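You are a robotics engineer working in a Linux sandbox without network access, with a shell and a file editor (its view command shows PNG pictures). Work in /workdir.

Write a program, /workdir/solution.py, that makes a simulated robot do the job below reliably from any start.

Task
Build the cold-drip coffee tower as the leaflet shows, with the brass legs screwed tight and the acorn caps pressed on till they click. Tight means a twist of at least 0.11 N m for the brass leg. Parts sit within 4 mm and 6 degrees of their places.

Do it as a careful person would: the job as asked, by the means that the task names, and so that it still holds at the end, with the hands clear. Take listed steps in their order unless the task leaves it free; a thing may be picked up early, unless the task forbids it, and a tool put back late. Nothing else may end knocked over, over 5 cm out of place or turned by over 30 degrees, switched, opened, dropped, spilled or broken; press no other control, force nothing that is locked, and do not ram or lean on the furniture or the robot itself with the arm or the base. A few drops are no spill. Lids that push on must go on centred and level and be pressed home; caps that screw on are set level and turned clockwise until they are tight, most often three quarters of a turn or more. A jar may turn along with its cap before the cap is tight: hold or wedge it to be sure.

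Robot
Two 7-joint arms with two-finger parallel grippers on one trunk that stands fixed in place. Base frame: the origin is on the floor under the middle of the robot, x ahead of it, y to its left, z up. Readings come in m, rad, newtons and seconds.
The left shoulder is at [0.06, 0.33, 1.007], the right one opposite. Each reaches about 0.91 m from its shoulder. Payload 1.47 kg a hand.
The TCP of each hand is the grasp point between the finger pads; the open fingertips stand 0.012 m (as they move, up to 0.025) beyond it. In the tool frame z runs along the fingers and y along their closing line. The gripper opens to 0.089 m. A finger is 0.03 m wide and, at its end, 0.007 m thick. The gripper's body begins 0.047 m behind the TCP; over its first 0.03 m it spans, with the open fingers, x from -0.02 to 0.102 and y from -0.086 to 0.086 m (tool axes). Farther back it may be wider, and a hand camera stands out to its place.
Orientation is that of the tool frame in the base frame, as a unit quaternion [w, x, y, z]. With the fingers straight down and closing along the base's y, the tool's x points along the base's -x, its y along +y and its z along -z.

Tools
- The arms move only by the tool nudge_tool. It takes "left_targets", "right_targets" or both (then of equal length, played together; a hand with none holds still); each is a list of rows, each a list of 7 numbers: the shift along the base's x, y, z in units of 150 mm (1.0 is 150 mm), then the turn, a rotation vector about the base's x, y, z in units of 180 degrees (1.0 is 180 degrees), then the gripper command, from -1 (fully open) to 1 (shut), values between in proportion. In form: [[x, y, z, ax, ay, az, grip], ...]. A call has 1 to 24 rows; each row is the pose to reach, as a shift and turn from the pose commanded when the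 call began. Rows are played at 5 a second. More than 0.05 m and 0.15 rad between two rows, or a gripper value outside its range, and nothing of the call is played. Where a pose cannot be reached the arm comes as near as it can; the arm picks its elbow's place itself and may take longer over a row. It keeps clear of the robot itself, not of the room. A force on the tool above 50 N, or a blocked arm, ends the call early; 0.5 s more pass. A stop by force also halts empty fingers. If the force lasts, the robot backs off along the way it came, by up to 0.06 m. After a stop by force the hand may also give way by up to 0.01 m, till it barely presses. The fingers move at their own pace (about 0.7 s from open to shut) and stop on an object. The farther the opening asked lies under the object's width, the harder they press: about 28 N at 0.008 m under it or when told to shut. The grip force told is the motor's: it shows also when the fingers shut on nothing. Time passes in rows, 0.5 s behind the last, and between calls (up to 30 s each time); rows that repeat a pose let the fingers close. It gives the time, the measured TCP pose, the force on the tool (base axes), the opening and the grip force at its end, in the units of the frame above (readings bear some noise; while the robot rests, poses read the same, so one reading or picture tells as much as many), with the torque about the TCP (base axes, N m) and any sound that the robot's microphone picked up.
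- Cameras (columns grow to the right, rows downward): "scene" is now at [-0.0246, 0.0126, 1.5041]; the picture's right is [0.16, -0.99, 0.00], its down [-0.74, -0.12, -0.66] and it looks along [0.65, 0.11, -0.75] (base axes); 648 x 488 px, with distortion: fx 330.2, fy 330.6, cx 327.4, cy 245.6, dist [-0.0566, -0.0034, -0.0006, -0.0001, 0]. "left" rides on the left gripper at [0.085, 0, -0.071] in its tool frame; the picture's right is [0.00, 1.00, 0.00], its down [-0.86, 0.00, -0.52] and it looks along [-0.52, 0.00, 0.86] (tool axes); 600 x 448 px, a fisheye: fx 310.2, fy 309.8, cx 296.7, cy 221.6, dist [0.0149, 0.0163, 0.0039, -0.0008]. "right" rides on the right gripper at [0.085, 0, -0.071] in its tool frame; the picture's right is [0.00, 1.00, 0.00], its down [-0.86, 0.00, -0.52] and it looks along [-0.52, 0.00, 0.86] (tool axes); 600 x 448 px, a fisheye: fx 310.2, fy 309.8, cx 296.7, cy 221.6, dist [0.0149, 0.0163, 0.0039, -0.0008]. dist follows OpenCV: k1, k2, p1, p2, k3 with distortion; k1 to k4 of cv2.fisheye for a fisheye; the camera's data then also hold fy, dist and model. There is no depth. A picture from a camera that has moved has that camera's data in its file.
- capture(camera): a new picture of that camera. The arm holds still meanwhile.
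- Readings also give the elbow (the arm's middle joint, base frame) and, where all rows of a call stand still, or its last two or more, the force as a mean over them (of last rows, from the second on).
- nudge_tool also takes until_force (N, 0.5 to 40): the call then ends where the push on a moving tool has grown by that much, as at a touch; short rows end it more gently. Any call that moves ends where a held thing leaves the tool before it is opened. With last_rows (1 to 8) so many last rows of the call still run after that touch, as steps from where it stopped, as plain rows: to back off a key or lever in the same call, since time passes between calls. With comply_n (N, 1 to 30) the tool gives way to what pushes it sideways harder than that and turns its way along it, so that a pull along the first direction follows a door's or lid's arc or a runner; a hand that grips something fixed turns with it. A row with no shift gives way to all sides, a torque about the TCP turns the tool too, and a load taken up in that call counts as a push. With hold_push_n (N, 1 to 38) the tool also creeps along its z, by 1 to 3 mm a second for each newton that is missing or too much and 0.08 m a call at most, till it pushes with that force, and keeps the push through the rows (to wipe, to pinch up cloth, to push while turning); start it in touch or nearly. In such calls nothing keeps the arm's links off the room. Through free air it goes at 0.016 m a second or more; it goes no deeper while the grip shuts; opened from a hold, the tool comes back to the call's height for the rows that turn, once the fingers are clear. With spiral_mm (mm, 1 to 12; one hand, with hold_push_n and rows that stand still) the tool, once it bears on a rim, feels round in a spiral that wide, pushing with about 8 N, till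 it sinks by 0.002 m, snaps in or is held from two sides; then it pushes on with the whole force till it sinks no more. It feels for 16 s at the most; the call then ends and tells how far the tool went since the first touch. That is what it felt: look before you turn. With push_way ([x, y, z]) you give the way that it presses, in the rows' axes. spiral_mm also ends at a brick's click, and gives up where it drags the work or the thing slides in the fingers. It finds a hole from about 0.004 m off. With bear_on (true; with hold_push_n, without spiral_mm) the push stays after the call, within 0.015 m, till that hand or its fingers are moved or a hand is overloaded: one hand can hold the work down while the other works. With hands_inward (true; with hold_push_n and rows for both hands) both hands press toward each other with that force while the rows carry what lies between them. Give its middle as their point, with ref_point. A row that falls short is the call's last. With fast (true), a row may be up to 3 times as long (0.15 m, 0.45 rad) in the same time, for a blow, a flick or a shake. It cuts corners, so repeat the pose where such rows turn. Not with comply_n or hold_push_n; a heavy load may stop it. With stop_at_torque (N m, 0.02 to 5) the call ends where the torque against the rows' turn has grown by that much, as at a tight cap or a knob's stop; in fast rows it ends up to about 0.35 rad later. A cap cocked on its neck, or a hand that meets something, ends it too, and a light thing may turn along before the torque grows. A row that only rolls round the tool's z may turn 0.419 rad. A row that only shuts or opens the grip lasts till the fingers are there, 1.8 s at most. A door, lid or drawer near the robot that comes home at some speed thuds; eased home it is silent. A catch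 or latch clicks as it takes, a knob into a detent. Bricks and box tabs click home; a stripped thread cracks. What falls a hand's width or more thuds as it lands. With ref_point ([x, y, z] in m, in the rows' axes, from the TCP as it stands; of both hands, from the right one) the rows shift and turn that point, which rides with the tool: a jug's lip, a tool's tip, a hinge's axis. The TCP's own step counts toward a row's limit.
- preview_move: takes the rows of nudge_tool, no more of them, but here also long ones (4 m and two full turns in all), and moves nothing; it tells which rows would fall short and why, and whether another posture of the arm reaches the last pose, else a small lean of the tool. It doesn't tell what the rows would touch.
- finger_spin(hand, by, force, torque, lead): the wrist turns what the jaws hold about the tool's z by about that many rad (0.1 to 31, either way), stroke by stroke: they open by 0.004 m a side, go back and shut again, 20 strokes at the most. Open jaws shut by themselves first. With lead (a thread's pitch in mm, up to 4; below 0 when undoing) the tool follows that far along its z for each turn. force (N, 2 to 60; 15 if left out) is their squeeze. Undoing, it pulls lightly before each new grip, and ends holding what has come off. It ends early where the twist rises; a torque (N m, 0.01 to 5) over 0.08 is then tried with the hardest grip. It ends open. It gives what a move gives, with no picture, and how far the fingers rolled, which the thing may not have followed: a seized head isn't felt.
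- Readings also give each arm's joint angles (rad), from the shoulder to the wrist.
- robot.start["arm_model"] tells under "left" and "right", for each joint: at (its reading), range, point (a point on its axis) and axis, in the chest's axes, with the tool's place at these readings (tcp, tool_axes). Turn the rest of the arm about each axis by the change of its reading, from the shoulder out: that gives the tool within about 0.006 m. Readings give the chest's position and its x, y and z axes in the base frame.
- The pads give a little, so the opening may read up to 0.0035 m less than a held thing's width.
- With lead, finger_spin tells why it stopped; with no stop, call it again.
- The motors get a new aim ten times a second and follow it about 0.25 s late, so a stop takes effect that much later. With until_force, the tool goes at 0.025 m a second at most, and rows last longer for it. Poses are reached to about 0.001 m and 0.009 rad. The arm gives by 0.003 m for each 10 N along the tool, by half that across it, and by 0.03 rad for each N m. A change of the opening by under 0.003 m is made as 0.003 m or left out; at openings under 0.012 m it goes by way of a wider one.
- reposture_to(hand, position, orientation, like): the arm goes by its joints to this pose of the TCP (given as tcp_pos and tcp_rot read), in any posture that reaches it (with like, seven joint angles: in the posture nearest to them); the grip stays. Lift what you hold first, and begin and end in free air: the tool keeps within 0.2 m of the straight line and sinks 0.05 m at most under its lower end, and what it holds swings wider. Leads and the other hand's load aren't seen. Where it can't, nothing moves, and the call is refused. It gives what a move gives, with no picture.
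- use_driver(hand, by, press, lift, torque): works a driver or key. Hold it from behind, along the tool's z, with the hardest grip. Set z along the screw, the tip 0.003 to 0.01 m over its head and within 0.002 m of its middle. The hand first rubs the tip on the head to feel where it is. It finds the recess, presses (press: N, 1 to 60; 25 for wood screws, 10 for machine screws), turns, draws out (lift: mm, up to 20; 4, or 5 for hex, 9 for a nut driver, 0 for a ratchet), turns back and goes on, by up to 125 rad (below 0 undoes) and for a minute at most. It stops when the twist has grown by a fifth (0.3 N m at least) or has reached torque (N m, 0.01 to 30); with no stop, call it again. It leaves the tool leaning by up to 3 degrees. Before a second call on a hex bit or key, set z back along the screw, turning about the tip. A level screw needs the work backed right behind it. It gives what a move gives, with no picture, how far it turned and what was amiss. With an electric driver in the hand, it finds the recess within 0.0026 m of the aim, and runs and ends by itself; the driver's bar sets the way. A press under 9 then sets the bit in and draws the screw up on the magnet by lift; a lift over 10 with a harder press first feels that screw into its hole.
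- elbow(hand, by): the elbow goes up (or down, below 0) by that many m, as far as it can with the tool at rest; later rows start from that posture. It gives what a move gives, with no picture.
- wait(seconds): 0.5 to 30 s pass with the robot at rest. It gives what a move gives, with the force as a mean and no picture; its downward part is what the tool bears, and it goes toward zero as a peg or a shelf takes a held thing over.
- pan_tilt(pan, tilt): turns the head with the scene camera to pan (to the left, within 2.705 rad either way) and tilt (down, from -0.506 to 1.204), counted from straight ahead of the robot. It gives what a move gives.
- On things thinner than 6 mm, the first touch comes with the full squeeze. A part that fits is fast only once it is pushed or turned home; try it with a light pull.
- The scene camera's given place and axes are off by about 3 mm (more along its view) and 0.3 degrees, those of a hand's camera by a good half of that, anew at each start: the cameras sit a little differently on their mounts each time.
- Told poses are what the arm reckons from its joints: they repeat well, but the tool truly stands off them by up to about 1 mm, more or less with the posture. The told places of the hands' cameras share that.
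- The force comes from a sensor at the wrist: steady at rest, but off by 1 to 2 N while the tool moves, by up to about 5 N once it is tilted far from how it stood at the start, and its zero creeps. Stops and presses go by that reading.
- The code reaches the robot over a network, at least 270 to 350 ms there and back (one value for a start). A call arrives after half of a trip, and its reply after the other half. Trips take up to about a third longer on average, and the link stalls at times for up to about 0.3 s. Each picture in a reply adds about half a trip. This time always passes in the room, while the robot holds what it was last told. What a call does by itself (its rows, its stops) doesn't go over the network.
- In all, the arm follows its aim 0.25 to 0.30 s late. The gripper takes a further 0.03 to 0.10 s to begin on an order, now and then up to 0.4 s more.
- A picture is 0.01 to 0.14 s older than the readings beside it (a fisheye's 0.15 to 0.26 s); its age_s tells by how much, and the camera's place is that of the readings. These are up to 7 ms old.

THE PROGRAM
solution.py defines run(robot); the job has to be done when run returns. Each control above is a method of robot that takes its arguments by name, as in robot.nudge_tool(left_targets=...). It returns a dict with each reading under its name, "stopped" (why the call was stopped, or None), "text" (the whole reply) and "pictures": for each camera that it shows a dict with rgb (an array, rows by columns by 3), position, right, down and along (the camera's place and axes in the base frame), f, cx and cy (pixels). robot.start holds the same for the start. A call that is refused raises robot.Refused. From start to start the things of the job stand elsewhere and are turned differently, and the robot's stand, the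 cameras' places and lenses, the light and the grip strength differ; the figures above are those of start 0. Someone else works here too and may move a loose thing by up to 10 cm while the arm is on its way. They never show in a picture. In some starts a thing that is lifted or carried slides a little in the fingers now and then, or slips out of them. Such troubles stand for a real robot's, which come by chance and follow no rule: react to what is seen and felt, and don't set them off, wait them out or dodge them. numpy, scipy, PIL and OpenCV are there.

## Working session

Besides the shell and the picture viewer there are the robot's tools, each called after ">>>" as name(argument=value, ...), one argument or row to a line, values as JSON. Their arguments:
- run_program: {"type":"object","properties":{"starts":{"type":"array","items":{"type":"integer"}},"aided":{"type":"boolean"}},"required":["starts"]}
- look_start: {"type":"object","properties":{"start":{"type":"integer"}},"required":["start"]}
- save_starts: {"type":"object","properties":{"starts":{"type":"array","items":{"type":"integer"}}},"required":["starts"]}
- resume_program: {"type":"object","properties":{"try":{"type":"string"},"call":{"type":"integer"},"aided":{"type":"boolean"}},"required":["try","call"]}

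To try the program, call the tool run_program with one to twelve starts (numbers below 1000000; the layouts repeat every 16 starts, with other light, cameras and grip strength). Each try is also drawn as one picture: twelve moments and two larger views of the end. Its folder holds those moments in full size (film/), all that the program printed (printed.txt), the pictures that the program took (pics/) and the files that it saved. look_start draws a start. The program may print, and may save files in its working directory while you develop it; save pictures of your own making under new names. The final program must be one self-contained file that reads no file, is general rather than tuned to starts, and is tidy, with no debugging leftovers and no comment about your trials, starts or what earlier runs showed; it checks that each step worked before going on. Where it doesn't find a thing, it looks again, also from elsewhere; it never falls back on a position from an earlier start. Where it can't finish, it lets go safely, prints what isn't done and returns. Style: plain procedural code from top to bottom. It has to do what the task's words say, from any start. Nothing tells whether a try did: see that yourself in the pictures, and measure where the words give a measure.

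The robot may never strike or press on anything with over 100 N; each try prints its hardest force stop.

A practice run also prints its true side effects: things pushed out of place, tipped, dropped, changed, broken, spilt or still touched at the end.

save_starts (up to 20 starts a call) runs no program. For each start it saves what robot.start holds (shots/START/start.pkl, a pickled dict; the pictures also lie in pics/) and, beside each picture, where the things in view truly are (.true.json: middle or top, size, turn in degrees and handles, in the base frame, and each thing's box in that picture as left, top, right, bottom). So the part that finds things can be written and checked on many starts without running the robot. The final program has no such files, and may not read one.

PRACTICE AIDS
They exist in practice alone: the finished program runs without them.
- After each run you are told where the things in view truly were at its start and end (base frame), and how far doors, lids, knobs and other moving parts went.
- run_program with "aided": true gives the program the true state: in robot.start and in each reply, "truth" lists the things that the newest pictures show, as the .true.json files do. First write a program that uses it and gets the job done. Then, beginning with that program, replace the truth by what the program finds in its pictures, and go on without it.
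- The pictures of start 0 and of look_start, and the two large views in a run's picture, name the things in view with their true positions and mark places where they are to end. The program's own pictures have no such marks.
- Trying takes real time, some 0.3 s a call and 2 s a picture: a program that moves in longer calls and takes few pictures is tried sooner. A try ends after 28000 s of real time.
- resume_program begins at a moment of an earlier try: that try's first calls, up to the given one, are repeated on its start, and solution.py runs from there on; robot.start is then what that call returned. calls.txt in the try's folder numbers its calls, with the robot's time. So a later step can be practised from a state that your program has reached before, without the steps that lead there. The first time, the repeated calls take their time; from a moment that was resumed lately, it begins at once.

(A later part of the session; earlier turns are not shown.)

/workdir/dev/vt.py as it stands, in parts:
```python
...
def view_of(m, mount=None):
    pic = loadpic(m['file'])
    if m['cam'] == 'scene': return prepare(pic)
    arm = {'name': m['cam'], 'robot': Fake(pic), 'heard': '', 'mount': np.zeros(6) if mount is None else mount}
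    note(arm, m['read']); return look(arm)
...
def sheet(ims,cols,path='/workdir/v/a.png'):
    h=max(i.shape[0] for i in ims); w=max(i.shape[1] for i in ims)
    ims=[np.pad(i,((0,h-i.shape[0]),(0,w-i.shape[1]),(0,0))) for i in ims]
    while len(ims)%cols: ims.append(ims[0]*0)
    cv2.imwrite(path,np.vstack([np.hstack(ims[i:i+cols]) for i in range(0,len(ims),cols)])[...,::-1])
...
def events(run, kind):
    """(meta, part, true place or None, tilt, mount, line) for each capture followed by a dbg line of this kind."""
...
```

```bash
cd /workdir && cat src/e_handle.py
```

```text
# ---------------------------------------------------------------- handling

def look_at(arm, world, xy, z, turn=0.0, tilt=0.3):
    go(arm, world, over(arm, xy, z, turn, tilt))
    return look(arm)


def taken(world, place, but):
    """Whether another thing stands at a place."""
    return any(aside(place[None], solid_of(other))[0] < 0 and abs(other['place'][2] - place[2]) < 0.015
               for other in world['things'] if other is not but)


def hunt(arm, world, thing, around):
    """Looks for a loose thing from more and more sides until it is found."""
    part, views = thing['part'], []
    height = max(1.0, around[2] + 0.17)
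    for x, y, radius in ((-0.03, 0, 0.125), (-0.09, 0.08, 0.125), (-0.09, -0.08, 0.2), (0.04, 0, 0.28)):
        views.append(look_at(arm, world, around[:2] + [x, y], height))
        found = [(place, score) for level in {around[2], part['level'], TRAY, TABLE}
                 for place, score in find(views[-3:], part, np.array([*around[:2], level, 0]), radius, 5)
                 if score > GOOD_MATCH + 0.08 and not taken(world, place, thing)]
        dbg('hunt', part['name'], found)
        if len(views) > 1 and found:
            thing['place'] = max(found, key=lambda item: item[1])[0]
            return
    raise Unfinished(f"the {part['name']} cannot be found")


def grasp(arm, world, thing, pose):
    """Shuts the jaws on a thing in a planned pose; False if the thing is not where it was."""
    part = thing['part']
    grip = turned(pose[:2] - thing['place'][:2], -thing['place'][3]), pose[3] - thing['place'][3]

    def sighted(views):
        place, _ = track(views, part, thing['place'])
        score = match(views[-1:], part['model'], place)[0]
        dbg('sighted', part['name'], (place - thing['place']) * 1000, score, TRUTH(part, place))
        if score < GOOD_MATCH:
            return False
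        thing['place'] = place
        pose[:2], pose[3] = place[:2] + turned(grip[0], place[3]), place[3] + grip[1]
        return True

    pose = pose.copy()
    arm['opening'] = part['opening']
    hover = part['height'] - part['tip'] + 0.02
    go(arm, world, pose + [0, 0, hover, 0, 0])
    views = [look(arm)]
    if not sighted(views):
        return False
    settle(arm, np.array([*pose[:2], arm['goal'][2], pose[3], arm['tilt']]))
    if not feel(arm, pose, force=3, step=0.005):
        travel(arm, [pose], rest=1)
        if sighted(views + [look(arm)]):
            settle(arm, pose)
            jaws(arm, 0.0)
            if abs(arm['gap'] - part['width']) < 0.005:
                return True
            jaws(arm, part['opening'])
    travel(arm, [leaning(arm, shifted(arm, z=hover))], step=0.01)
    return False


def hand_heading(arm):
    y = arm['rotation'].as_matrix()[:, 1]
    return arm['heading'] + wrap(np.arctan2(y[0], -y[1]) - arm['heading'])


def held_place(arm, hold):
    """The place of a thing in the hand. A hold is its [x, y, z, yaw] counted from the TCP and the
    heading, and then the hand's tilt at which it is upright."""
    heading = hand_heading(arm)
    return np.array([*(arm['position'][:2] + turned(hold, heading)), arm['position'][2] + hold[2], heading + hold[3]])


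def note_hold(arm, thing, hold):
    load = hull_points(thing['part'], hold)
    arm.update(held=thing, hold=hold, load=aim(0, hold[4]).inv().apply(load))


def drop_hold(arm):
    arm.update(held=None, load=np.zeros((0, 3)))


def check_hold(arm):
    """Looks how the held thing sits in the fingers, in case it has slid."""
    thing, view = arm['held'], look(arm)
    part = thing['part']
    model, turn = part.get('held', part['model']), 0.01 * ('half' in part)
    if abs(arm['gap'] - part['width']) > 0.006:
        raise Slipped

    def scene(hold):
        level = aim(hand_heading(arm), hold[4]) * arm['rotation'].inv()
        position = arm['position'] + level.apply(view['position'] - arm['position'])
        return [({**view, 'position': position, 'axes': level.apply(view['axes'])}, model, held_place(arm, hold))]

    def merit(hold):
        (levelled, _, place), = scene(hold)
        return match([levelled], model, place)[0]

    kept = fit_edges(scene, arm['hold'], (0.0005, 0.0007, 0.0005, turn, 0.003))
    slides = grid_around(np.zeros(4), 0.014, 0.0007)
    holds = kept + slides[:, [0, 2, 1, 2, 2]]
    scores = match([scene(kept)[0][0]], model, [held_place(arm, hold) for hold in holds], blur=1.0)
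    slid = holds[np.argmax(scores - 25 * abs(slides[:, 0]) - 5 * abs(slides[:, 1]))]
    slid = fit_edges(scene, slid, (0.001, 0.0007, 0.001, turn, 0.015))
    dbg('hold', part['name'], (kept - arm['hold']) * 1000, merit(kept), (slid - arm['hold']) * 1000, merit(slid),
        TRUTH(part, held_place(arm, kept), arm['heading']))
    if merit(slid) > max(GOOD_MATCH, 1.5 * merit(kept)):
        dbg('NOTE slid')
        kept = slid
    note_hold(arm, thing, kept)


def lift(arm, thing):
    """Draws the gripped thing straight up from where it stands."""
    heading, offset = hand_heading(arm), thing['place'][:3] - arm['position']
    hold = np.array([*turned(offset, -heading), offset[2], thing['place'][3] - heading, arm['tilt']])
    hold[1] *= 'half' in thing['part']
    note_hold(arm, thing, hold)
    arm['heard'] = ''
    travel(arm, [leaning(arm, shifted(arm, z=0.04))], step=0.008, rest=2)
    check_hold(arm)


def seat_place(part, host, corner):
    x, y, _, yaw = host['place']
    return np.array([*(turned((0, 0) if corner is None else CORNERS[corner], yaw) + [x, y]), part['seat'], yaw])


def move_tower(world, old, new):
    """Moves everything built along with one of its parts."""
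    old = old.copy()
    turn = wrap(new[3] - old[3], np.pi)
    for thing in world['things']:
        if thing['built']:
            x, y, z, yaw = thing['place']
            thing['place'] = np.array([*(new[:2] + turned([x, y] - old[:2], turn)), z, yaw + turn])


def laden(world, host):
    """The host's part, its model joined by those of the things that were built after it."""
    built = [thing for thing in world['things'] if thing['built']]
    after = [thing for thing in built[[thing is host for thing in built].index(True) + 1:] if thing['part'] is not FILTER]
    models = [placed(thing['part']['model'], turned(thing['place'] - host['place'], -host['place'][3]),
                     thing['place'][2] - host['place'][2]) for thing in after]
    whole = {**host['part'], 'model': np.vstack([host['part'].get('fitted', host['part']['model']), *models])}
    for model, thing in zip(models, after):
        if apart(thing['place'], host['place']) < 0.01:
            whole['core'] = model
    return whole


def sight_tower(world, view, host):
    """Corrects the tower's place by the part that is to carry the next one; False if it is not seen."""
    part = laden(world, host)
    place, score = track([view], part, host['place'])
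    if score < GOOD_MATCH:
        other, better = find([view], part, host['place'], 0.11)[0]
        if better > score + 0.05:
            place, score = (other if 'half' in part else np.append(other[:3], place[3])), better
    dbg('tower', part['name'], (place - host['place']) * 1000, score, TRUTH(host['part'], place))
    if score >= FAIR_MATCH:
        move_tower(world, host['place'], place)
    return score >= FAIR_MATCH


def sight_seat(arm, world, part, host, corner, pose):
    """Measures a seat from close by, with the hand turned as it will be when it sets the part."""
    def view_from(xy, z):
        go(arm, world, [*xy, z, *pose[3:]])
        view = look(arm)
        return masked(view, arm['position'] + arm['rotation'].apply(arm['load'])) if arm['held'] else view

    top = host['place'][2] + host['part']['height']
    for turn, rise in ((0.0, 0.1), (0.8, 0.13), (-0.8, 0.16)):
        view = view_from(host['place'][:2] - 0.065 * direction(pose[3] + turn), top + rise)
        if sight_tower(world, view, host):
            break
    else:
        raise Unfinished(f"the seat of the {part['name']} cannot be seen")
    seat = seat_place(part, host, corner)
    if 'half' in part:
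        pins = at_corners(pin_top(part['depth']))
        top, score = refine([view], pins, seat, (0.0005, 0.0005, 0, 0.005), reaches=(3, 2, 1.5))
        dbg('pins', (top - seat) * 1000, score)
        seat = top
    elif part is POST or part is CAP:
        view = view_from(seat[:2] - 0.025 * direction(pose[3]), top + 0.06)
        pin_foot = np.array([*seat[:2], host['place'][2], 0])
        top, score = refine([view], pin_top(host['part']['depth']), pin_foot, (0.001, 0.001, 0, 0), reaches=(5, 3, 2))
        dbg('pin', (top - seat)[:2] * 1000, score)
        seat[:2] = top[:2]
    return seat


def seating_pose(arm, seat, heading):
    """The pose, turned about to the heading, that puts the held thing upright on its seat."""
    hold = arm['hold']
    if 'half' in arm['held']['part']:
        heading += wrap(seat[3] - hold[3] - heading, np.pi)
    return np.array([*(seat[:2] - turned(hold, heading)), seat[2] - hold[2], heading, hold[4]])


def set_down(arm, world, seat, heading):
    """Lowers the held thing onto its seat, feeling for the opening if need be; True if it went home."""
    part = arm['held']['part']
    above = np.array([0, 0, part['depth'] + 0.012, 0, 0])
    go(arm, world, seating_pose(arm, seat, heading) + above)
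    check_hold(arm)
    home = seating_pose(arm, seat, heading)
    travel(arm, [np.array([*home[:2], max(arm['goal'][2], home[2] + above[2]), *home[3:]])], rest=2)
    bottom = home - [0, 0, part['slack'] + 0.005, 0, 0]

    def excess():
        return arm['position'][2] - home[2]

    if not feel(arm, home + above / 2, step=0.004) and not feel(arm, bottom):
        return False
    dbg('over seat', (arm['position'] - home[:3]) * 1000)
    if excess() > part['slack']:
        feel(arm, bottom - [0, 0, 0.008, 0, 0], force=9)
        dbg('NOTE pushed', (arm['position'] - home[:3]) * 1000)
    if excess() > part['slack']:
        follow(arm, [pose_of(arm)], rest=2, hold_push_n=8, spiral_mm=4, push_way=[0, 0, -1])
        feel(arm, shifted(arm, z=bottom[2] - arm['goal'][2]))
        dbg('after spiral', (arm['position'] - home[:3]) * 1000)
    return abs(excess()) <= part['slack']


def let_go(arm):
    thing = arm['held']
    thing['place'] = held_place(arm, arm['hold'])
    jaws(arm, thing['part']['opening'])
    drop_hold(arm)


def seated(arm, world, thing, seat):
    """Backs off from a thing that was let go, and looks whether it stands on its seat."""
    part = thing['part']
    thing['place'] = seat.copy()
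    go(arm, world, shifted(arm, z=part['height'] - part['tip'] + 0.02))
    place, score = track([look(arm)], {**part, 'model': part.get('fitted', part['model'])}, seat, radius=0.005)
    dbg('seated', part['name'], (place - seat) * 1000, score, TRUTH(part, place))
    thing['built'] = score > FAIR_MATCH and apart(place, seat) < 0.0038
    if thing['built']:
        thing['place'] = seat if part is LEG else place
        world['things'].sort(key=lambda other: other is thing)
    return thing['built']


def fit(arm, world, thing, host, corner=None, fasten=None):
    """Takes a thing to its seat on the host, fastens it there and checks it, trying again as needed."""
    part, seat = thing['part'], None
    for _ in range(6):
        take, put = plan_carry(arm, world, thing, seat_place(part, host, corner))
        arm['opening'] = part['opening']
        if seat is None:
            seat = sight_seat(arm, world, part, host, corner, put)
        if not grasp(arm, world, thing, take):
            hunt(arm, world, thing, thing['place'])
            continue
        try:
            lift(arm, thing)
            for _ in range(3):
                if set_down(arm, world, seat, put[3]):
                    break
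                dbg('NOTE not home')
                travel(arm, [leaning(arm, shifted(arm, z=part['depth'] + 0.02))], step=0.005)
                seat = sight_seat(arm, world, part, host, corner, put)
            else:
                raise Unfinished(f"the {part['name']} does not go onto its seat")
            if fasten:
                fasten(arm, world, thing, seat)
            else:
                let_go(arm)
            thing['clicked'] = 'snap' in arm['heard']
        except Slipped:
            dbg('SLIPPED')
            drop_hold(arm)
            arm['opening'] = part['opening']
            hunt(arm, world, thing, np.array([*arm['position'][:2], part['level'], 0]))
            continue
        if seated(arm, world, thing, seat):
            return
        hunt(arm, world, thing, seat)
    raise Unfinished(f"the {part['name']} could not be fitted")
```

```bash
cd /workdir && cat src/f_steps.py dev/proxy.py dev/build.py dev/odd.py dev/vt.py
```

```text
# ------------------------------------------------------------------- steps

def things_of(world, part, built):
    return [thing for thing in world['things'] if thing['part'] is part and thing['built'] == built]


def tray_solid(corners, top):
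    side, end = corners[1] - corners[0], corners[2] - corners[1]
    place = np.array([*corners.mean(0), TABLE, np.arctan2(side[1], side[0])])
    return place, np.array([np.linalg.norm(side), np.linalg.norm(end)]) / 2, 0, top


def find_workplace(left, right, world):
    """Clears the head's view, then finds both trays and the base between them."""
    for arm in (left, right):
        travel(arm, [over(arm, [0.40, 0.42 * arm['side']], 1.1)])
    robot = left['robot']
    for pan, tilt in ((0.0, 0.8), (0.35, 0.9), (-0.35, 0.9), (0.0, 0.6)):
        robot.pan_tilt(pan=pan, tilt=tilt)
        trays = find_trays(prepare(robot.capture(camera='scene')['pictures']['scene']))
        if len(trays) == 2:
            break
    else:
        raise Unfinished('the trays cannot be found')
    world['trays'] = trays
    world['fixtures'] = [tray_solid(corners, TRAY + LEG['height']) for corners in trays]
    base = {'part': BASE, 'place': np.array([*np.mean(trays, (0, 1)), TABLE, 0]), 'built': True}
    hunt(left, world, base, base['place'])
    world['things'].append(base)


def draw_base_near(left, right, world):
    """Slides the base by its ring to the front of the gap between the trays, where both hands reach it."""
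    base, = things_of(world, BASE, True)
    fronts = [min(sorted(corners, key=lambda corner: corner[0])[:2], key=lambda corner: side * corner[1])
              for corners, side in zip(world['trays'], (1, -1))]
    goal = np.mean(fronts, 0) + [0.10, 0]
    for _ in range(6):
        left['opening'] = 0.0
        if not sight_tower(world, look_at(left, world, base['place'], 0.90, tilt=0), base):
            hunt(left, world, base, base['place'])
            continue
        if apart(base['place'], goal) < 0.015:
            return
        before, way = base['place'], goal - base['place'][:2]
        pose = leaning(left, over(left, before[:2] + 0.015 * way / np.linalg.norm(way), 0.815))
        go(left, world, pose)
        if feel(left, pose, step=0.005) or not sight_tower(world, look(left), base) or apart(base['place'], before) > 0.005:
            continue
        if feel(left, shifted(left, z=TABLE + 0.019 + tip_depth(0, pose[4]) - pose[2]), force=3):
            follow(left, [shifted(left, *way)], step=0.0025, hold_push_n=6)
            follow(left, [shifted(left, *(-0.005 * way / np.linalg.norm(way)))])
            base['place'] = before + [*way, 0, 0]
        travel(left, [shifted(left, z=0.03)], step=0.01)
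    raise Unfinished('the base cannot be drawn near')


def survey(arm, world, tray, wanted):
    """Calibrates a hand's camera on the base and finds the wanted (part, count) things in its tray."""
    base, = things_of(world, BASE, True)
    arm['opening'] = FULL_OPENING
    reach = min(apart(base['place'], arm['shoulder']), 0.675)
    xy = arm['shoulder'][:2] + reach * direction(bearing(arm, base['place']))
    views = [look_at(arm, world, xy, z, turn, 0) for turn, z in ((-2.3, 0.95), (-0.8, 0.87), (0.8, 0.95), (2.3, 0.87))]
    if not sight_tower(world, views[2], base):
        raise Unfinished('the base is not where it was left')
    arm['mount'] = fit_mount(views, [(BASE, base['place'])], arm['mount'], (12, 8, 5, 3, 2))
    views = [remounted(view, arm['mount']) for view in views]
    known = [(BASE, track(views, BASE, base['place'])[0])]
    go(arm, world, over(arm, xy, 0.95), rest=0)
    corners, sights = world['trays'][tray], []
    for stands in (((0.06, 0), (-0.05, 0), (-0.16, 0)), ((-0.15, 0.09), (0, 0.09), (0, -0.09), (-0.15, -0.09))):
        sights += [look_at(arm, world, corners.mean(0) + shift, 1.0) for shift in stands]
        found = [(part, place) for part, count in wanted
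                 for place, score in find(sights, part, np.array([*corners.mean(0), part['level'], 0]), 0.22, count)
                 if score > GOOD_MATCH + 0.05]
        if len(found) == sum(count for _, count in wanted):
            break
    else:
        raise Unfinished('not all parts can be found')
    arm['mount'] = fit_mount(views + sights, known + found, arm['mount'], (4, 3, 2, 1.5))
    sights = [remounted(view, arm['mount']) for view in sights]
    world['things'] += [{'part': part, 'place': track(sights, part, place)[0], 'built': False} for part, place in found]
    dbg('mount', arm['mount'] * 1000)
    for thing in world['things']: dbg(thing['part']['name'], thing['place'], TRUTH(thing['part'], thing['place']))
    world['fixtures'][tray] = tray_solid(corners, TRAY)
    world['fixtures'] += [tray_solid(np.array([a, b, b, a]), TRAY + 0.012) for a, b in zip(corners, np.roll(corners, 1, 0))]
    world['fixtures'] += [(place, np.zeros(2), 0.019, TRAY + 0.03) for part, place in found if part is LEG or part is POST]
    park(arm, world)


def find_parts(left, right, world):
    survey(left, world, 0, [(LEG, 4), (WIDE, 1), (NARROW, 1)])
    survey(right, world, 1, [(POST, 4), (CAP, 4), (CARAFE, 1), (CUP, 1), (FILTER, 1), (TANK, 1), (LID, 1)])


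def screw_tight(arm, world, thing, seat):
    """Screws down the leg that the hand has set on its stud."""
    if arm['tilt'] > 0.03:
        let_go(arm)
        upright = over(arm, thing['place'], seat[2] + LEG['tip'] + tip_depth(LEG['width'], 0))
        if not grasp(arm, world, thing, upright):
            return
    drop_hold(arm)
    rolled = 0.0
    for _ in range(4):
        note(arm, arm['robot'].finger_spin(hand=arm['name'], by=30, force=15, torque=0.17, lead=1.0))
        accept_pose(arm)
        rolled += abs(float(arm['text'].split('fingers rolled:')[1].split()[0]))
        if 'twist' in arm['text']:
            break
    dbg('rolled', rolled)
    jaws(arm, 0.0)
    idle = arm['twist']
    for _ in range(15):
        follow(arm, [shifted(arm, heading=-0.02)], turn=0.01, rest=3)
        tight = arm['twist'] - idle > 0.15
        if tight:
            break
    jaws(arm, LEG['opening'])
    seat[2] = TABLE + 0.024
    if not tight or rolled < 20:
        raise Unfinished('a brass leg does not tighten')


def press_home(arm, world, cap):
    """Pushes a cap straight down with the shut fingertips, ever harder, until it clicks."""
    arm['opening'] = 0.0
    top = cap['place'][2] + 0.0195
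    pose = leaning(arm, over(arm, cap['place'], top + fingertip(0) + 0.02))
    pose[:3] = [*cap['place'][:2], top] + 0.02 * UP - aim(*pose[3:]).apply(fingertip(0) * UP)
    go(arm, world, pose)
    arm['heard'], idle = '', arm['force']
    feel(arm, pose - [0, 0, 0.026, 0, 0])
    dbg('cap touch', (arm['position'] - pose[:3]) * 1000 + [0, 0, 20])
    for _ in range(14):
        push = arm['force'] - idle
        if 'snap' in arm['heard'] or push[2] > 37:
            break
        if not follow(arm, [shifted(arm, *(0.0005 * push[:2]), -0.0035)], step=0.002, rest=1):
            break
    cap['clicked'] = 'snap' in arm['heard']
    follow(arm, [pose], step=0.01)


def fit_four(arm, world, part, host, fasten=None):
    """Fits four like parts, the farthest first."""
    host, = things_of(world, host, True)
    for corner in sorted(range(4), key=lambda i: -apart(seat_place(part, host, i), arm['shoulder'])):
        if any(apart(thing['place'], seat_place(part, host, corner)) < 0.01 for thing in things_of(world, part, True)):
            continue
        stock = sorted(things_of(world, part, False), key=lambda thing: apart(thing['place'], arm['shoulder']))
        DEV['save'](f"{part['name'][-3:]}{len(stock)}", world)
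        fit(arm, world, stock[0 if part is LEG else -1], host, corner, fasten)


def fit_one(arm, world, part, host):
    fit(arm, world, things_of(world, part, False)[0], things_of(world, host, True)[0])


def screw_legs(left, right, world):
    fit_four(left, world, LEG, BASE, screw_tight)
    park(left, world)


def set_carafe(left, right, world):
    fit_one(right, world, CARAFE, BASE)
    park(right, world)


def lay_wide_shelf(left, right, world):
    fit_one(left, world, WIDE, BASE)
    park(left, world)


def set_cup(left, right, world):
    fit_one(right, world, CUP, WIDE)


def set_filter(left, right, world):
    fit_one(right, world, FILTER, CUP)


def set_posts(left, right, world):
    fit_four(right, world, POST, WIDE)
    park(right, world)


def lay_narrow_shelf(left, right, world):
    fit_one(left, world, NARROW, WIDE)
    park(left, world)


def press_caps(left, right, world):
    fit_four(right, world, CAP, NARROW)
    DEV['save']('press', world)
    for arm, other in ((right, left), (left, right)):
        for cap in things_of(world, CAP, True):
            if not cap.get('clicked') and apart(cap['place'], arm['shoulder']) <= apart(cap['place'], other['shoulder']):
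                press_home(arm, world, cap)
        park(arm, world)
    if not all(cap['clicked'] for cap in things_of(world, CAP, True)):
        raise Unfinished('an acorn cap does not click')


def set_tank(left, right, world):
    fit_one(right, world, TANK, NARROW)


def set_lid(left, right, world):
    fit_one(right, world, LID, TANK)
    park(right, world)


STEPS = [find_workplace, draw_base_near, find_parts, screw_legs, set_carafe, lay_wide_shelf, set_cup, set_filter,
         set_posts, lay_narrow_shelf, press_caps, set_tank, set_lid]


def run(robot):
    left, right = new_arm(robot, 'left'), new_arm(robot, 'right')
    world = {'things': [], 'fixtures': []}
    first = DEV['load'](left, right, world)
    for number, step in enumerate(STEPS):
        if number < first: continue
        DEV['step'] = number; DEV['save'](step.__name__, world)
        step(left, right, world)
    print('The tower is built.')


# ---- development only
import pickle as _pk, traceback as _tb, time as _tm
class Proxy:
    def __init__(s, robot):
        s.r = robot; s.start = robot.start; s.n = 0; s.meta = []; s.last = dict(robot.start); s.truth = robot.start.get('truth', [])
        s.log = open('log.txt', 'w'); s.Refused = robot.Refused
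    def __getattr__(s, name):
        def f(**kw):
            r = getattr(s.r, name)(**kw); s.n += 1
            s.last.update({k: v for k, v in r.items() if k != 'pictures'})
            if name == 'capture':
                s.truth = r.get('truth', [])
                s.meta.append(dict(n=s.n, cam=kw['camera'], tag=DEV.get('tag'), truth=s.truth, read={k: v for k, v in s.last.items() if k.startswith(kw['camera'])}))
                s.say(f"{s.n:4d} capture {kw['camera']} #{len(s.meta) - 1}")
            elif name != 'preview_move':
                h = kw.get('hand') or ('left' if 'left_targets' in kw else 'right')
                extra = [l for l in r['text'].split('\n') if not l.startswith(('time', 'left_', 'right_', 'chest', 'head', 'left joints', 'right joints', 'stops so far', 'stopped'))]
                st = (r['stopped'] or '').split('; the commanded')[0].replace('the force on the tool changed by as much as was asked', 'TOUCH').replace('stopped in ', '')
                opts = {k: v for k, v in kw.items() if not k.endswith('targets') and k not in ('hand', 'push_way')}
                s.say(f"{s.n:4d} {r['time']:6.1f} {h[0]} {' '.join('%.1f' % (1000 * x) for x in r[h + '_tcp_pos'])} F{r[h + '_contact_force']} Tz{r[h + '_wrist_torque'][2]} gap{r[h + '_finger_gap'] * 1000:.1f} J6,7 {np.round(r[h + '_joint angles'][5:], 1).tolist()} {opts or ''} {st[:130]} {extra or ''}")
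            return r
        return f
    def say(s, t):
        s.log.write(t + '\n'); s.log.flush()
DEV = {}
def dbg(*a):
    np.set_printoptions(precision=4, suppress=True); a = [np.round(x, 1) if isinstance(x, np.ndarray) and a[0] in ("hold", "tower", "seated", "sighted", "pin", "pins", "over seat", "after spiral", "NOTE pushed", "cap touch") else x for x in a]
    DEV['p'].say('     > ' + ' '.join(('%.4g' % x) if isinstance(x, float) else str(x) for x in a))
_run = run
def run(robot):
    p = DEV['p'] = Proxy(robot)
    try: _run(p)
    except Exception:
        t = _tb.format_exc(); p.say(t); print(t.splitlines()[-1])
    _pk.dump(p.meta, open('meta.pkl', 'wb'))
_TN = {'carafe': 'cold brew carafe', 'lid': 'drip tank lid', 'base': 'coffee tower base'}
def TRUTH(part, place, heading=0.0):
    T = [t for t in DEV['p'].truth if t['name'] == _TN.get(part['name'], part['name'])]
    if not T: return ''
    t = min(T, key=lambda t: apart(t['centre'], place) + abs(t['foot_top_z'][0] - place[2]))
    if apart(t['centre'], place) > 0.15: return ''
    d = turned(np.array(t['centre'][:2]) - place[:2], -heading) * 1000
    return 'TRUE-est %.1f %.1f z%.1f tilt %s' % (*d, (t['foot_top_z'][0] - place[2]) * 1000, t['tilt']) + (' yaw %.1f' % np.degrees(wrap(np.radians(t['yaw']) - place[3], np.pi)) if 'half' in part else '')
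_PARTS = {p['name']: p for p in (BASE, LEG, CARAFE, WIDE, CUP, FILTER, POST, NARROW, CAP, TANK, LID)}
def _save(name, world):
    dbg('=====', name, 'call', DEV['p'].n)
    w = {**world, 'things': [{**t, 'part': t['part']['name']} for t in world['things']]}
    DEV.setdefault('saves', {})[name] = dict(n=DEV['p'].n, step=DEV['step'], world=_pk.dumps(w), arms=[{k: a[k] for k in ('mount', 'opening')} for a in DEV['arms']])
    _pk.dump(DEV['saves'], open('saves.pkl', 'wb'))
def _load(left, right, world):
    DEV['arms'] = left, right
    if 'RESUME' not in globals(): return 0
    s = _pk.loads(bytes.fromhex(RESUME)); world.update(_pk.loads(s['world'])); DEV['p'].n = s['n']
    for t in world['things']: t['part'] = _PARTS[t['part']]
    for a, d in zip((left, right), s['arms']): a.update(d)
    return s['step']
DEV.update(save=_save, load=_load)
import sys, glob, pickle
s = '\n\n'.join(open(f).read().rstrip('\n') + '\n' for f in sorted(glob.glob('/workdir/src/*.py'))) + open('/workdir/dev/proxy.py').read()
args = sys.argv[1:]
if args and args[0][0].isdigit():
    st = pickle.load(open(f'/workdir/runs/{args[0]}/saves.pkl', 'rb'))[args[1]]
    s += f"RESUME = '{pickle.dumps(st).hex()}'\n"; print('resume at call', st['n']); args = args[2:]
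s += '\n'.join(args) + '\n'
open('/workdir/solution.py', 'w').write(s); compile(s, 'solution.py', 'exec')
import sys,re,glob
for f in sorted(glob.glob(f'/workdir/runs/{sys.argv[1]}*/log.txt')):
    print('##',f.split('/')[-2]); sec=''
    for l in open(f):
        l=l.rstrip(); odd=False
        if '=====' in l: sec=l.split()[2]; continue
        m=re.search(r'TRUE-est (\S+) (\S+) z(\S+) tilt (\S+)',l)
        if '> hold' in l and m and (abs(float(m[3]))>1.5 or float(m[4])>1): odd=True
        if '> seated' in l and m and (abs(float(m[3]))>1.5 and 'cap' not in l or float(m[4])>1): odd=True
        if any(k in l for k in('hunt','SLIP','spiral','heard','blocked','reach','Unfinished:','left the tool','Error','NOTE')) and "heard: snap']" not in l and 'hunt base' not in l: odd=True
        m=re.search(r'> (sighted|tower|seated) .*\] (\S+)',l)
        if m and float(m[2])<float(sys.argv[2] if len(sys.argv)>2 else 0.42): odd=True
        if '> hold' in l: l=re.sub(r'(\.\d)\d+',r'\1',l) if 0 else l
        if odd: print(sec,re.sub(r' +',' ',l)[:230])
import sys, json, glob, os, pickle, time
for _f in sorted(glob.glob('/workdir/src/*.py')): exec(open(_f).read())
np.set_printoptions(precision=4, suppress=True, linewidth=200)
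def dbg(*a): pass
def loadpic(path):
    d = json.load(open(path[:-4] + '.json'))
    for k in ('position', 'right', 'down', 'along', 'dist'): d[k] = np.array(d[k], float)
    d['rgb'] = cv2.imread(path)[..., ::-1].copy()
    return d
class Fake:
    def __init__(s, pic): s.pic = pic
    def capture(s, camera): return {'pictures': {camera: s.pic}}
def loadrun(run):
    run = '/workdir/runs/' + run
    M = pickle.load(open(run + '/meta.pkl', 'rb')); F = [f for f in sorted(glob.glob(run + '/pics/*.png'), key=lambda f: int(os.path.basename(f).split('_')[0])) if not os.path.basename(f).startswith('000')]
    assert len(M) == len(F), (len(M), len(F))
    for m, f in zip(M, F): m['file'] = f
    return M
def view_of(m, mount=None):
    pic = loadpic(m['file'])
    if m['cam'] == 'scene': return prepare(pic)
    arm = {'name': m['cam'], 'robot': Fake(pic), 'heard': '', 'mount': np.zeros(6) if mount is None else mount}
    note(arm, m['read']); return look(arm)
def true(M, name):
    T = {}
    for m in M:
        for t in m['truth']:
            if t['name'] == name: T[tuple(t['centre'])] = np.array([*t['centre'][:2], t['foot_top_z'][0], np.radians(t['yaw'])])
    return list(T.values())
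def draw(view, items, zoom=4, pad=12, size=None):
    ms=[outline(view,m,p) for m,p in items]
    allp=np.vstack([m[0][0] for m in ms]); H,W=view['rgb'].shape[:2]
    lo=np.clip(allp.min(0)-pad,0,[W-20,H-20]).astype(int); hi=np.clip(allp.max(0)+pad,20,[W,H]).astype(int)
    if size:
        c=(lo+hi)/2; half=max(hi-lo)/2; zoom=size/(2*half); lo=c-half
        im=cv2.warpAffine(view['rgb'],np.array([[zoom,0,-lo[0]*zoom],[0,zoom,-lo[1]*zoom]]),(size,size),flags=cv2.INTER_CUBIC)
    else:
        im=cv2.warpAffine(view['rgb'],np.array([[zoom,0,-lo[0]*zoom],[0,zoom,-lo[1]*zoom]],float),tuple(((hi-lo)*zoom).astype(int)),flags=cv2.INTER_CUBIC)
    for (mid,n),col in zip(ms,[(255,0,255),(0,255,0),(0,255,255),(255,255,0)]*20):
        for p in mid[0]: cv2.circle(im,tuple(int(x) for x in np.clip(np.round((p-lo)*zoom*16),-1e6,1e6)),18,col,-1,cv2.LINE_AA,4)
    return im
def sheet(ims,cols,path='/workdir/v/a.png'):
    h=max(i.shape[0] for i in ims); w=max(i.shape[1] for i in ims)
    ims=[np.pad(i,((0,h-i.shape[0]),(0,w-i.shape[1]),(0,0))) for i in ims]
    while len(ims)%cols: ims.append(ims[0]*0)
    cv2.imwrite(path,np.vstack([np.hstack(ims[i:i+cols]) for i in range(0,len(ims),cols)])[...,::-1])
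import re
PARTS = {p['name']: p for p in (BASE, LEG, CARAFE, WIDE, CUP, FILTER, POST, NARROW, CAP, TANK, LID)}
_TN = {'carafe': 'cold brew carafe', 'lid': 'drip tank lid', 'base': 'coffee tower base'}
def events(run, kind):
    """(meta, part, true place or None, tilt, mount, line) for each capture followed by a dbg line of this kind."""
    M = loadrun(run); byn = {m['n']: m for m in M}
    S = list(pickle.load(open(f'/workdir/runs/{run}/saves.pkl', 'rb')).values())[-1]
    out, m = [], None
    for l in open(f'/workdir/runs/{run}/log.txt'):
        if ' capture ' in l: m = byn[int(l.split()[0])]
        elif l.strip().startswith('> ' + kind + ' '):
            name = l.strip()[len(kind) + 3:].split(' [')[0]; part = PARTS[name]
            tcp = np.array(m['read'][m['cam'] + '_tcp_pos'])
            T = [t for t in m['truth'] if t['name'] == _TN.get(name, name)]
            t = min(T, key=lambda t: np.linalg.norm(t['centre'] - tcp)) if T else None
            if t and apart(t['centre'], tcp) > 0.12: t = None
            out.append((m, part, np.array([*t['centre'][:2], t['foot_top_z'][0], np.radians(t['yaw'])]) if t else None, t and t['tilt'], S['arms'][m['cam'] == 'right']['mount'], l.strip()))
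    return out
```

```bash
cd /workdir && ls runs | tail -30 && python3 dev/odd.py 020 | head -80; grep -n "=====" runs/020_start17/log.txt
```

```text
008_start0
009_start0
009_start1
010_start1
010_start2
011_start5
012_start3
013_start1
013_start12
013_start13
013_start14
013_start4
013_start6
014_start3
015_start3
016_start3
017_start3
018_start3
019_start16
019_start17
019_start18
019_start20
019_start21
019_start22
019_start23
019_start29
020_start17
020_start20
020_start24
020_start29
## 020_start17
leg1  > hold brass leg [ 0.8 0.9 -0.2 0. -1.7] 0.2864 [ 0.5 1. -5. 0. -13.2] 0.3643 TRUE-est -0.4 -1.8 z-18.4 tilt 1
leg1  > hold brass leg [-0. 0.5 -0. 0. 0.3] -0.0008647 [ -0.3 1.1 -10.1 0. -16. ] 0.182 TRUE-est 10.7 4.1 z-18.0 tilt 19
leg1  > NOTE pushed [ 0.6 -0.7 13.5]
leg1  163 666.6 l 588.5 89.6 903.4 F[0.0, 1.1, 5.9] Tz0.04 gap17.9 J6,7 [0.5, 0.2] {'hold_push_n': 8, 'spiral_mm': 4} ['the left tool went since the first touch: [-0.0022, -0.0016, -0.002]']
leg1  > after spiral [-2.6 -1.6 11.5]
leg1  > NOTE not home
leg1  > hold brass leg [ 0.1 -0.4 -0.1 0. 0. ] 0.1495 [-0.4 -0.4 -9.4 0. 13.8] 0.2279 TRUE-est 9.2 2.0 z-15.6 tilt 18
leg1  > NOTE pushed [ 0.6 -0.5 11.8]
leg1  173 697.6 l 590.3 88.1 901.6 F[0.3, 2.4, 5.6] Tz0.08 gap17.7 J6,7 [0.5, 0.2] {'hold_push_n': 8, 'spiral_mm': 4} ['the left tool went since the first touch: [-0.0004, -0.0029, -0.0022]']
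leg1  > after spiral [-0.9 -3.8 9.5]
leg1  > NOTE not home
leg1  > hold brass leg [ 0.2 -0.7 -0.1 0. -0.4] 0.09356 [ 0.3 -0.7 -4.9 0. -7.6] 0.3594 TRUE-est 8.2 0.8 z-13.9 tilt 16
leg1  > NOTE pushed [ 0.6 -0.6 10. ]
leg1  184 729.7 l 590.3 89.1 899.7 F[0.5, 2.3, 5.3] Tz0.07 gap17.7 J6,7 [0.5, 0.1] {'hold_push_n': 8, 'spiral_mm': 4} ['the left tool went since the first touch: [-0.0002, -0.0029, -0.0022]']
leg1  > after spiral [-0.8 -4.6 7.8]
leg1  > NOTE not home
leg1 <run_path>.Unfinished: the brass leg does not go onto its seat
## 020_start20
set_filter  > hold stem filter [-0.3 -0.1 -0.3 0. 1.9] 0.4861 [-0.6 -0.1 -1.6 0. 2.2] 0.4932 TRUE-est -0.9 1.2 z0.5 tilt 2
ost1  > NOTE pushed [0.7 0.8 0.9]
## 020_start24
## 020_start29
set_cup  > sighted grounds cup [-1.9 -5. 0. 0. ] 0.1333 TRUE-est -61.5 22.4 z0.0 tilt 0
set_cup  > hunt grounds cup [(array([ 0.5779, -0.163 , 0.761 , 0. ]), 0.699950148681633), (array([ 0.5759, -0.1631, 0.755 , 0. ]), 0.6497760569743182)]
set_cup  > hunt grounds cup [(array([ 0.5776, -0.163 , 0.761 , 0. ]), 0.7637731838942606), (array([ 0.5764, -0.1638, 0.755 , 0. ]), 0.6653995268208284)]
set_filter  > NOTE slid
ost4  > sighted black post [-0.3 -0.9 0. 0. ] 0.3428 TRUE-est -0.8 2.1 z0.0 tilt 0
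ost4  > hunt black post [(array([0.7662, 0.0092, 0.761 , 0. ]), 0.5926300666838337), (array([0.7657, 0.0084, 0.755 , 0. ]), 0.5932216574806662)]
ost4  > hunt black post [(array([0.7658, 0.009 , 0.761 , 0. ]), 0.6710440841188632), (array([0.7657, 0.0084, 0.755 , 0. ]), 0.5802320570312917)]
ost4  > sighted black post [ 0.2 -0.1 0. 0. ] 0.4153 TRUE-est -1.0 1.1 z0.0 tilt 0
ost4  > hunt black post [(array([0.766 , 0.0092, 0.761 , 0. ]), 0.7196919706633972), (array([0.7656, 0.0086, 0.755 , 0. ]), 0.7176363285646167), (array([0.6945, 0.0276, 0.755 , 0. ]), 0.5031099380411005)]
ost4  > hunt black post [(array([0.7659, 0.0091, 0.761 , 0. ]), 0.7312342057223744), (array([0.7658, 0.0087, 0.755 , 0. ]), 0.6121545809946495)]
ost4  > sighted black post [ 0. -0.8 0. 0. ] 0.3331 TRUE-est -1.0 2.0 z0.0 tilt 0
ost4  > hunt black post [(array([0.7658, 0.0093, 0.761 , 0. ]), 0.6645410546710845), (array([0.7653, 0.0087, 0.755 , 0. ]), 0.6622014280375298)]
ost4  > hunt black post [(array([0.7657, 0.0091, 0.761 , 0. ]), 0.7057847353746033), (array([0.7656, 0.0088, 0.755 , 0. ]), 0.5984459439543225)]
ost4  > sighted black post [-0. -0.9 0. 0. ] 0.3172 TRUE-est -1.0 1.9 z0.0 tilt 0
ost4  > hunt black post [(array([0.7658, 0.0091, 0.761 , 0. ]), 0.7272141039348292), (array([0.7652, 0.0084, 0.755 , 0. ]), 0.732565646754937)]
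ost4  > hunt black post [(array([0.7656, 0.0089, 0.761 , 0. ]), 0.739058616663456), (array([0.7654, 0.0085, 0.755 , 0. ]), 0.624279463212195)]
ost4  > sighted black post [-0. -0.3 0. 0. ] 0.3306 TRUE-est -1.0 1.9 z0.0 tilt 0
ost4  > hunt black post [(array([0.7661, 0.0094, 0.761 , 0. ]), 0.71284091296544), (array([0.7656, 0.0088, 0.755 , 0. ]), 0.7238772121740381)]
ost4  > hunt black post [(array([0.7659, 0.0092, 0.761 , 0. ]), 0.7398125273700781), (array([0.7657, 0.0089, 0.755 , 0. ]), 0.6252391110608022)]
ost4  > sighted black post [ 0.3 -1.3 0. 0. ] 0.3206 TRUE-est -1.5 2.1 z0.0 tilt 0
ost4  > hunt black post [(array([0.7658, 0.0094, 0.761 , 0. ]), 0.7230224171771682), (array([0.7654, 0.0088, 0.755 , 0. ]), 0.7155393917406784)]
ost4  > hunt black post [(array([0.7657, 0.0092, 0.761 , 0. ]), 0.7281814102006746), (array([0.7655, 0.0089, 0.755 , 0. ]), 0.6261783908732038)]
ost4 <run_path>.Unfinished: the black post could not be fitted
1:     > ===== find_workplace call 0
13:     > ===== draw_base_near call 9
29:     > ===== find_parts call 21
94:     > ===== screw_legs call 54
95:     > ===== leg4 call 54
140:     > ===== leg3 call 87
174:     > ===== leg2 call 111
219:     > ===== leg1 call 144
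```

View /workdir/start0/pics/000_scene.png

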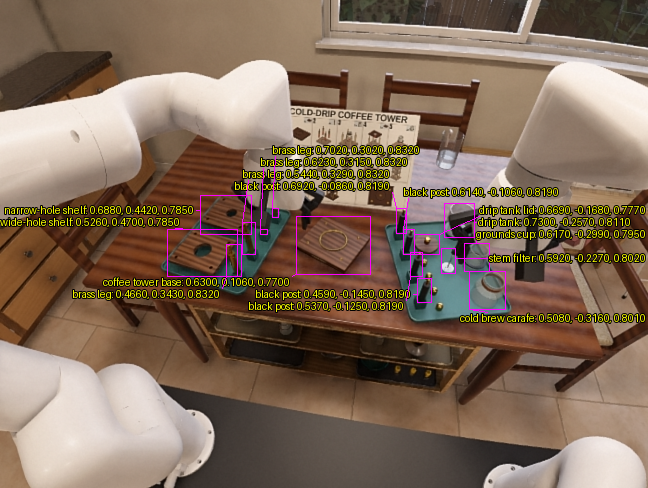

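```bash
cd /workdir && sed -n 219,260p runs/020_start17/log.txt | cut -c1-250; ls runs/020_start17 runs/020_start17/film; cat runs/020_start17/printed.txt | head
```

```text
     > ===== leg1 call 144
     > plan brass leg 0.35 take [ 0.831   0.2789  0.8696 -0.0662  0.35  ] put [ 0.5917  0.0923  0.8916 -0.4204  0.35  ] turns 0 0
 145  618.6 l 571.9 20.9 921.8 F[0.1, -0.2, -0.1] Tz0.01 gap39.5 J6,7 [0.9, -0.9]   
 146  621.7 l 571.2 54.2 885.9 F[0.2, 0.0, 0.6] Tz0.01 gap39.5 J6,7 [0.4, 0.2]   
 147 capture left #42
     > tower base [-0.6 -0.   0.  -3.3] 0.6756 TRUE-est 0.3 -1.6 z0.0 tilt 0 yaw -0.0
 148  626.4 l 830.5 278.9 951.7 F[-0.1, 0.2, 0.6] Tz0.0 gap39.5 J6,7 [1.0, 0.0]   
 149 capture left #43
     > sighted brass leg [0.6 0.1 0.  0. ] 0.7321 TRUE-est 0.4 -1.0 z0.0 tilt 0
 150  628.4 l 831.3 278.9 951.7 F[0.1, 0.0, 0.2] Tz0.01 gap39.5 J6,7 [1.0, 0.0]   
 151  632.6 l 831.5 279.4 869.4 F[-0.1, 0.1, 0.4] Tz0.01 gap39.5 J6,7 [0.8, 0.0] {'until_force': 3}  
 152  633.8 l 831.6 279.3 869.8 F[0.1, 0.1, 0.5] Tz0.01 gap39.5 J6,7 [0.8, 0.0]   
 153 capture left #44
     > sighted brass leg [-0.1  0.1  0.   0. ] 0.7515 TRUE-est 0.6 -1.1 z0.0 tilt 0
 154  635.8 l 831.6 279.3 869.8 F[0.0, 0.0, 0.3] Tz0.01 gap39.5 J6,7 [0.8, 0.0]   
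 155  636.8 l 831.6 279.3 869.8 F[0.2, -0.2, 0.2] Tz0.01 gap17.7 J6,7 [0.8, 0.0]   
 156  639.3 l 831.8 279.0 909.4 F[0.2, -0.1, -0.8] Tz0.02 gap17.2 J6,7 [0.9, 0.0]   
 157 capture left #45
     > hold brass leg [ 0.8  0.9 -0.2  0.  -1.7] 0.2864 [  0.5   1.   -5.    0.  -13.2] 0.3643 TRUE-est -0.4 -1.8 z-18.4 tilt 1
 158  643.7 l 590.4 91.6 910.0 F[0.0, 0.1, -0.9] Tz0.01 gap17.9 J6,7 [0.5, 0.1]   
 159 capture left #46
     > hold brass leg [-0.   0.5 -0.   0.   0.3] -0.0008647 [ -0.3   1.1 -10.1   0.  -16. ] 0.182 TRUE-est 10.7 4.1 z-18.0 tilt 19
 160  645.6 l 590.5 91.6 910.0 F[0.1, 0.0, -0.9] Tz0.02 gap17.9 J6,7 [0.5, 0.1]   
 161  647.2 l 589.8 91.2 905.2 F[0.0, -0.1, 0.6] Tz0.02 gap17.9 J6,7 [0.5, 0.1] {'until_force': 4} row 3 (left hand): TOUCH 
     > over seat [-0.4 -0.2 13.2]
 162  649.1 l 590.8 90.7 905.5 F[-0.1, 0.1, 0.8] Tz0.04 gap17.9 J6,7 [0.5, 0.1] {'until_force': 9} row 5 (left hand): TOUCH 
     > NOTE pushed [ 0.6 -0.7 13.5]
 163  666.6 l 588.5 89.6 903.4 F[0.0, 1.1, 5.9] Tz0.04 gap17.9 J6,7 [0.5, 0.2] {'hold_push_n': 8, 'spiral_mm': 4}  ['the left tool went since the first touch: [-0.0022, -0.0016, -0.002]']
 164  668.1 l 587.6 89.8 903.5 F[0.2, 0.6, 1.0] Tz0.04 gap17.9 J6,7 [0.5, 0.2] {'until_force': 4} row 3 (left hand): TOUCH 
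     > after spiral [-2.6 -1.6 11.5]
     > NOTE not home
 165  669.9 l 586.6 89.5 926.5 F[0.2, -0.4, -0.6] Tz0.03 gap17.9 J6,7 [0.6, 0.1]   
 166  672.0 l 569.5 53.8 909.6 F[-0.3, -0.1, -0.8] Tz0.02 gap17.9 J6,7 [0.5, 0.2]   
 167 capture left #47
     > tower base [ 0.2  0.1  0.  -0.6] 0.6552 TRUE-est 0.1 -1.7 z0.0 tilt 0 yaw 0.0
 168  674.6 l 589.7 91.4 909.7 F[-0.2, -0.3, -0.9] Tz0.02 gap17.9 J6,7 [0.5, 0.0]   
 169 capture left #48
     > hold brass leg [ 0.1 -0.4 -0.1  0.   0. ] 0.1495 [-0.4 -0.4 -9.4  0.  13.8] 0.2279 TRUE-est 9.2 2.0 z-15.6 tilt 18
 170  676.5 l 589.7 91.3 909.7 F[-0.2, -0.3, -0.7] Tz0.02 gap17.9 J6,7 [0.5, 0.0]   
 171  678.3 l 590.3 91.6 903.5 F[0.0, 0.0, 0.0] Tz0.02 gap17.9 J6,7 [0.5, 0.1] {'until_force': 4} row 3 (left hand): TOUCH 
     > over seat [-0.2 -0.4 11.4]
 172  680.1 l 591.1 91.5 903.9 F[0.2, 0.4, 0.4] Tz0.01 gap17.7 J6,7 [0.5, 0.1] {'until_force': 9} row 5 (left hand): TOUCH 
runs/020_start17:
calls.txt
film
film.png
log.txt
meta.pkl
pics
printed.txt
saves.pkl
solution.py

runs/020_start17/film:
00_0s.png
01_13s.png
02_39s.png
03_60s.png
04_81s.png
05_105s.png
06_152s.png
07_181s.png
08_344s.png
09_488s.png
10_644s.png
11_736s.png
<run_path>.Unfinished: the brass leg does not go onto its seat
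```

```bash
cd /workdir && cat > /tmp/t1.py <<'EOF'
exec(open('/workdir/dev/vt.py').read())
E = events('020_start17', 'hold')
ims=[]
for m, part, T, tilt, mount, l in E[4:10]:
    print(l[:150], T, tilt)
    v = view_of(m, mount)
    ims.append(cv2.resize(v['rgb'][120:400,160:440], None, fx=1.8, fy=1.8, interpolation=cv2.INTER_CUBIC))
sheet(ims,3)
EOF
python3 /tmp/t1.py
```

```text
> hold brass leg [-0.2  0.5  0.3  0.  -1.2] 0.6094 [-0.3  0.5  0.2  0.  -2.6] 0.6135 TRUE-est 0.5 -1.5 z-0.2 tilt 0 [ 0.752   0.268   0.801  -1.4312] 0
> hold brass leg [-0.4  0.   0.2  0.   1.2] 0.5907 [-0.3  0.   0.3  0.   2.4] 0.5981 TRUE-est 0.2 -0.8 z-0.2 tilt 0 [ 0.574  -0.023   0.801  -1.9373] 0
> hold brass leg [ 0.8  0.9 -0.2  0.  -1.7] 0.2864 [  0.5   1.   -5.    0.  -13.2] 0.3643 TRUE-est -0.4 -1.8 z-18.4 tilt 1 [ 0.832   0.278   0.782  -1.3788] 1
> hold brass leg [-0.   0.5 -0.   0.   0.3] -0.0008647 [ -0.3   1.1 -10.1   0.  -16. ] 0.182 TRUE-est 10.7 4.1 z-18.0 tilt 19 [ 0.603   0.092   0.783  -1.6406] 19
> hold brass leg [ 0.1 -0.4 -0.1  0.   0. ] 0.1495 [-0.4 -0.4 -9.4  0.  13.8] 0.2279 TRUE-est 9.2 2.0 z-15.6 tilt 18 [ 0.6     0.09    0.785  -1.7104] 18
> hold brass leg [ 0.2 -0.7 -0.1  0.  -0.4] 0.09356 [ 0.3 -0.7 -4.9  0.  -7.6] 0.3594 TRUE-est 8.2 0.8 z-13.9 tilt 16 [ 0.599   0.088   0.787  -1.7279] 16
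```

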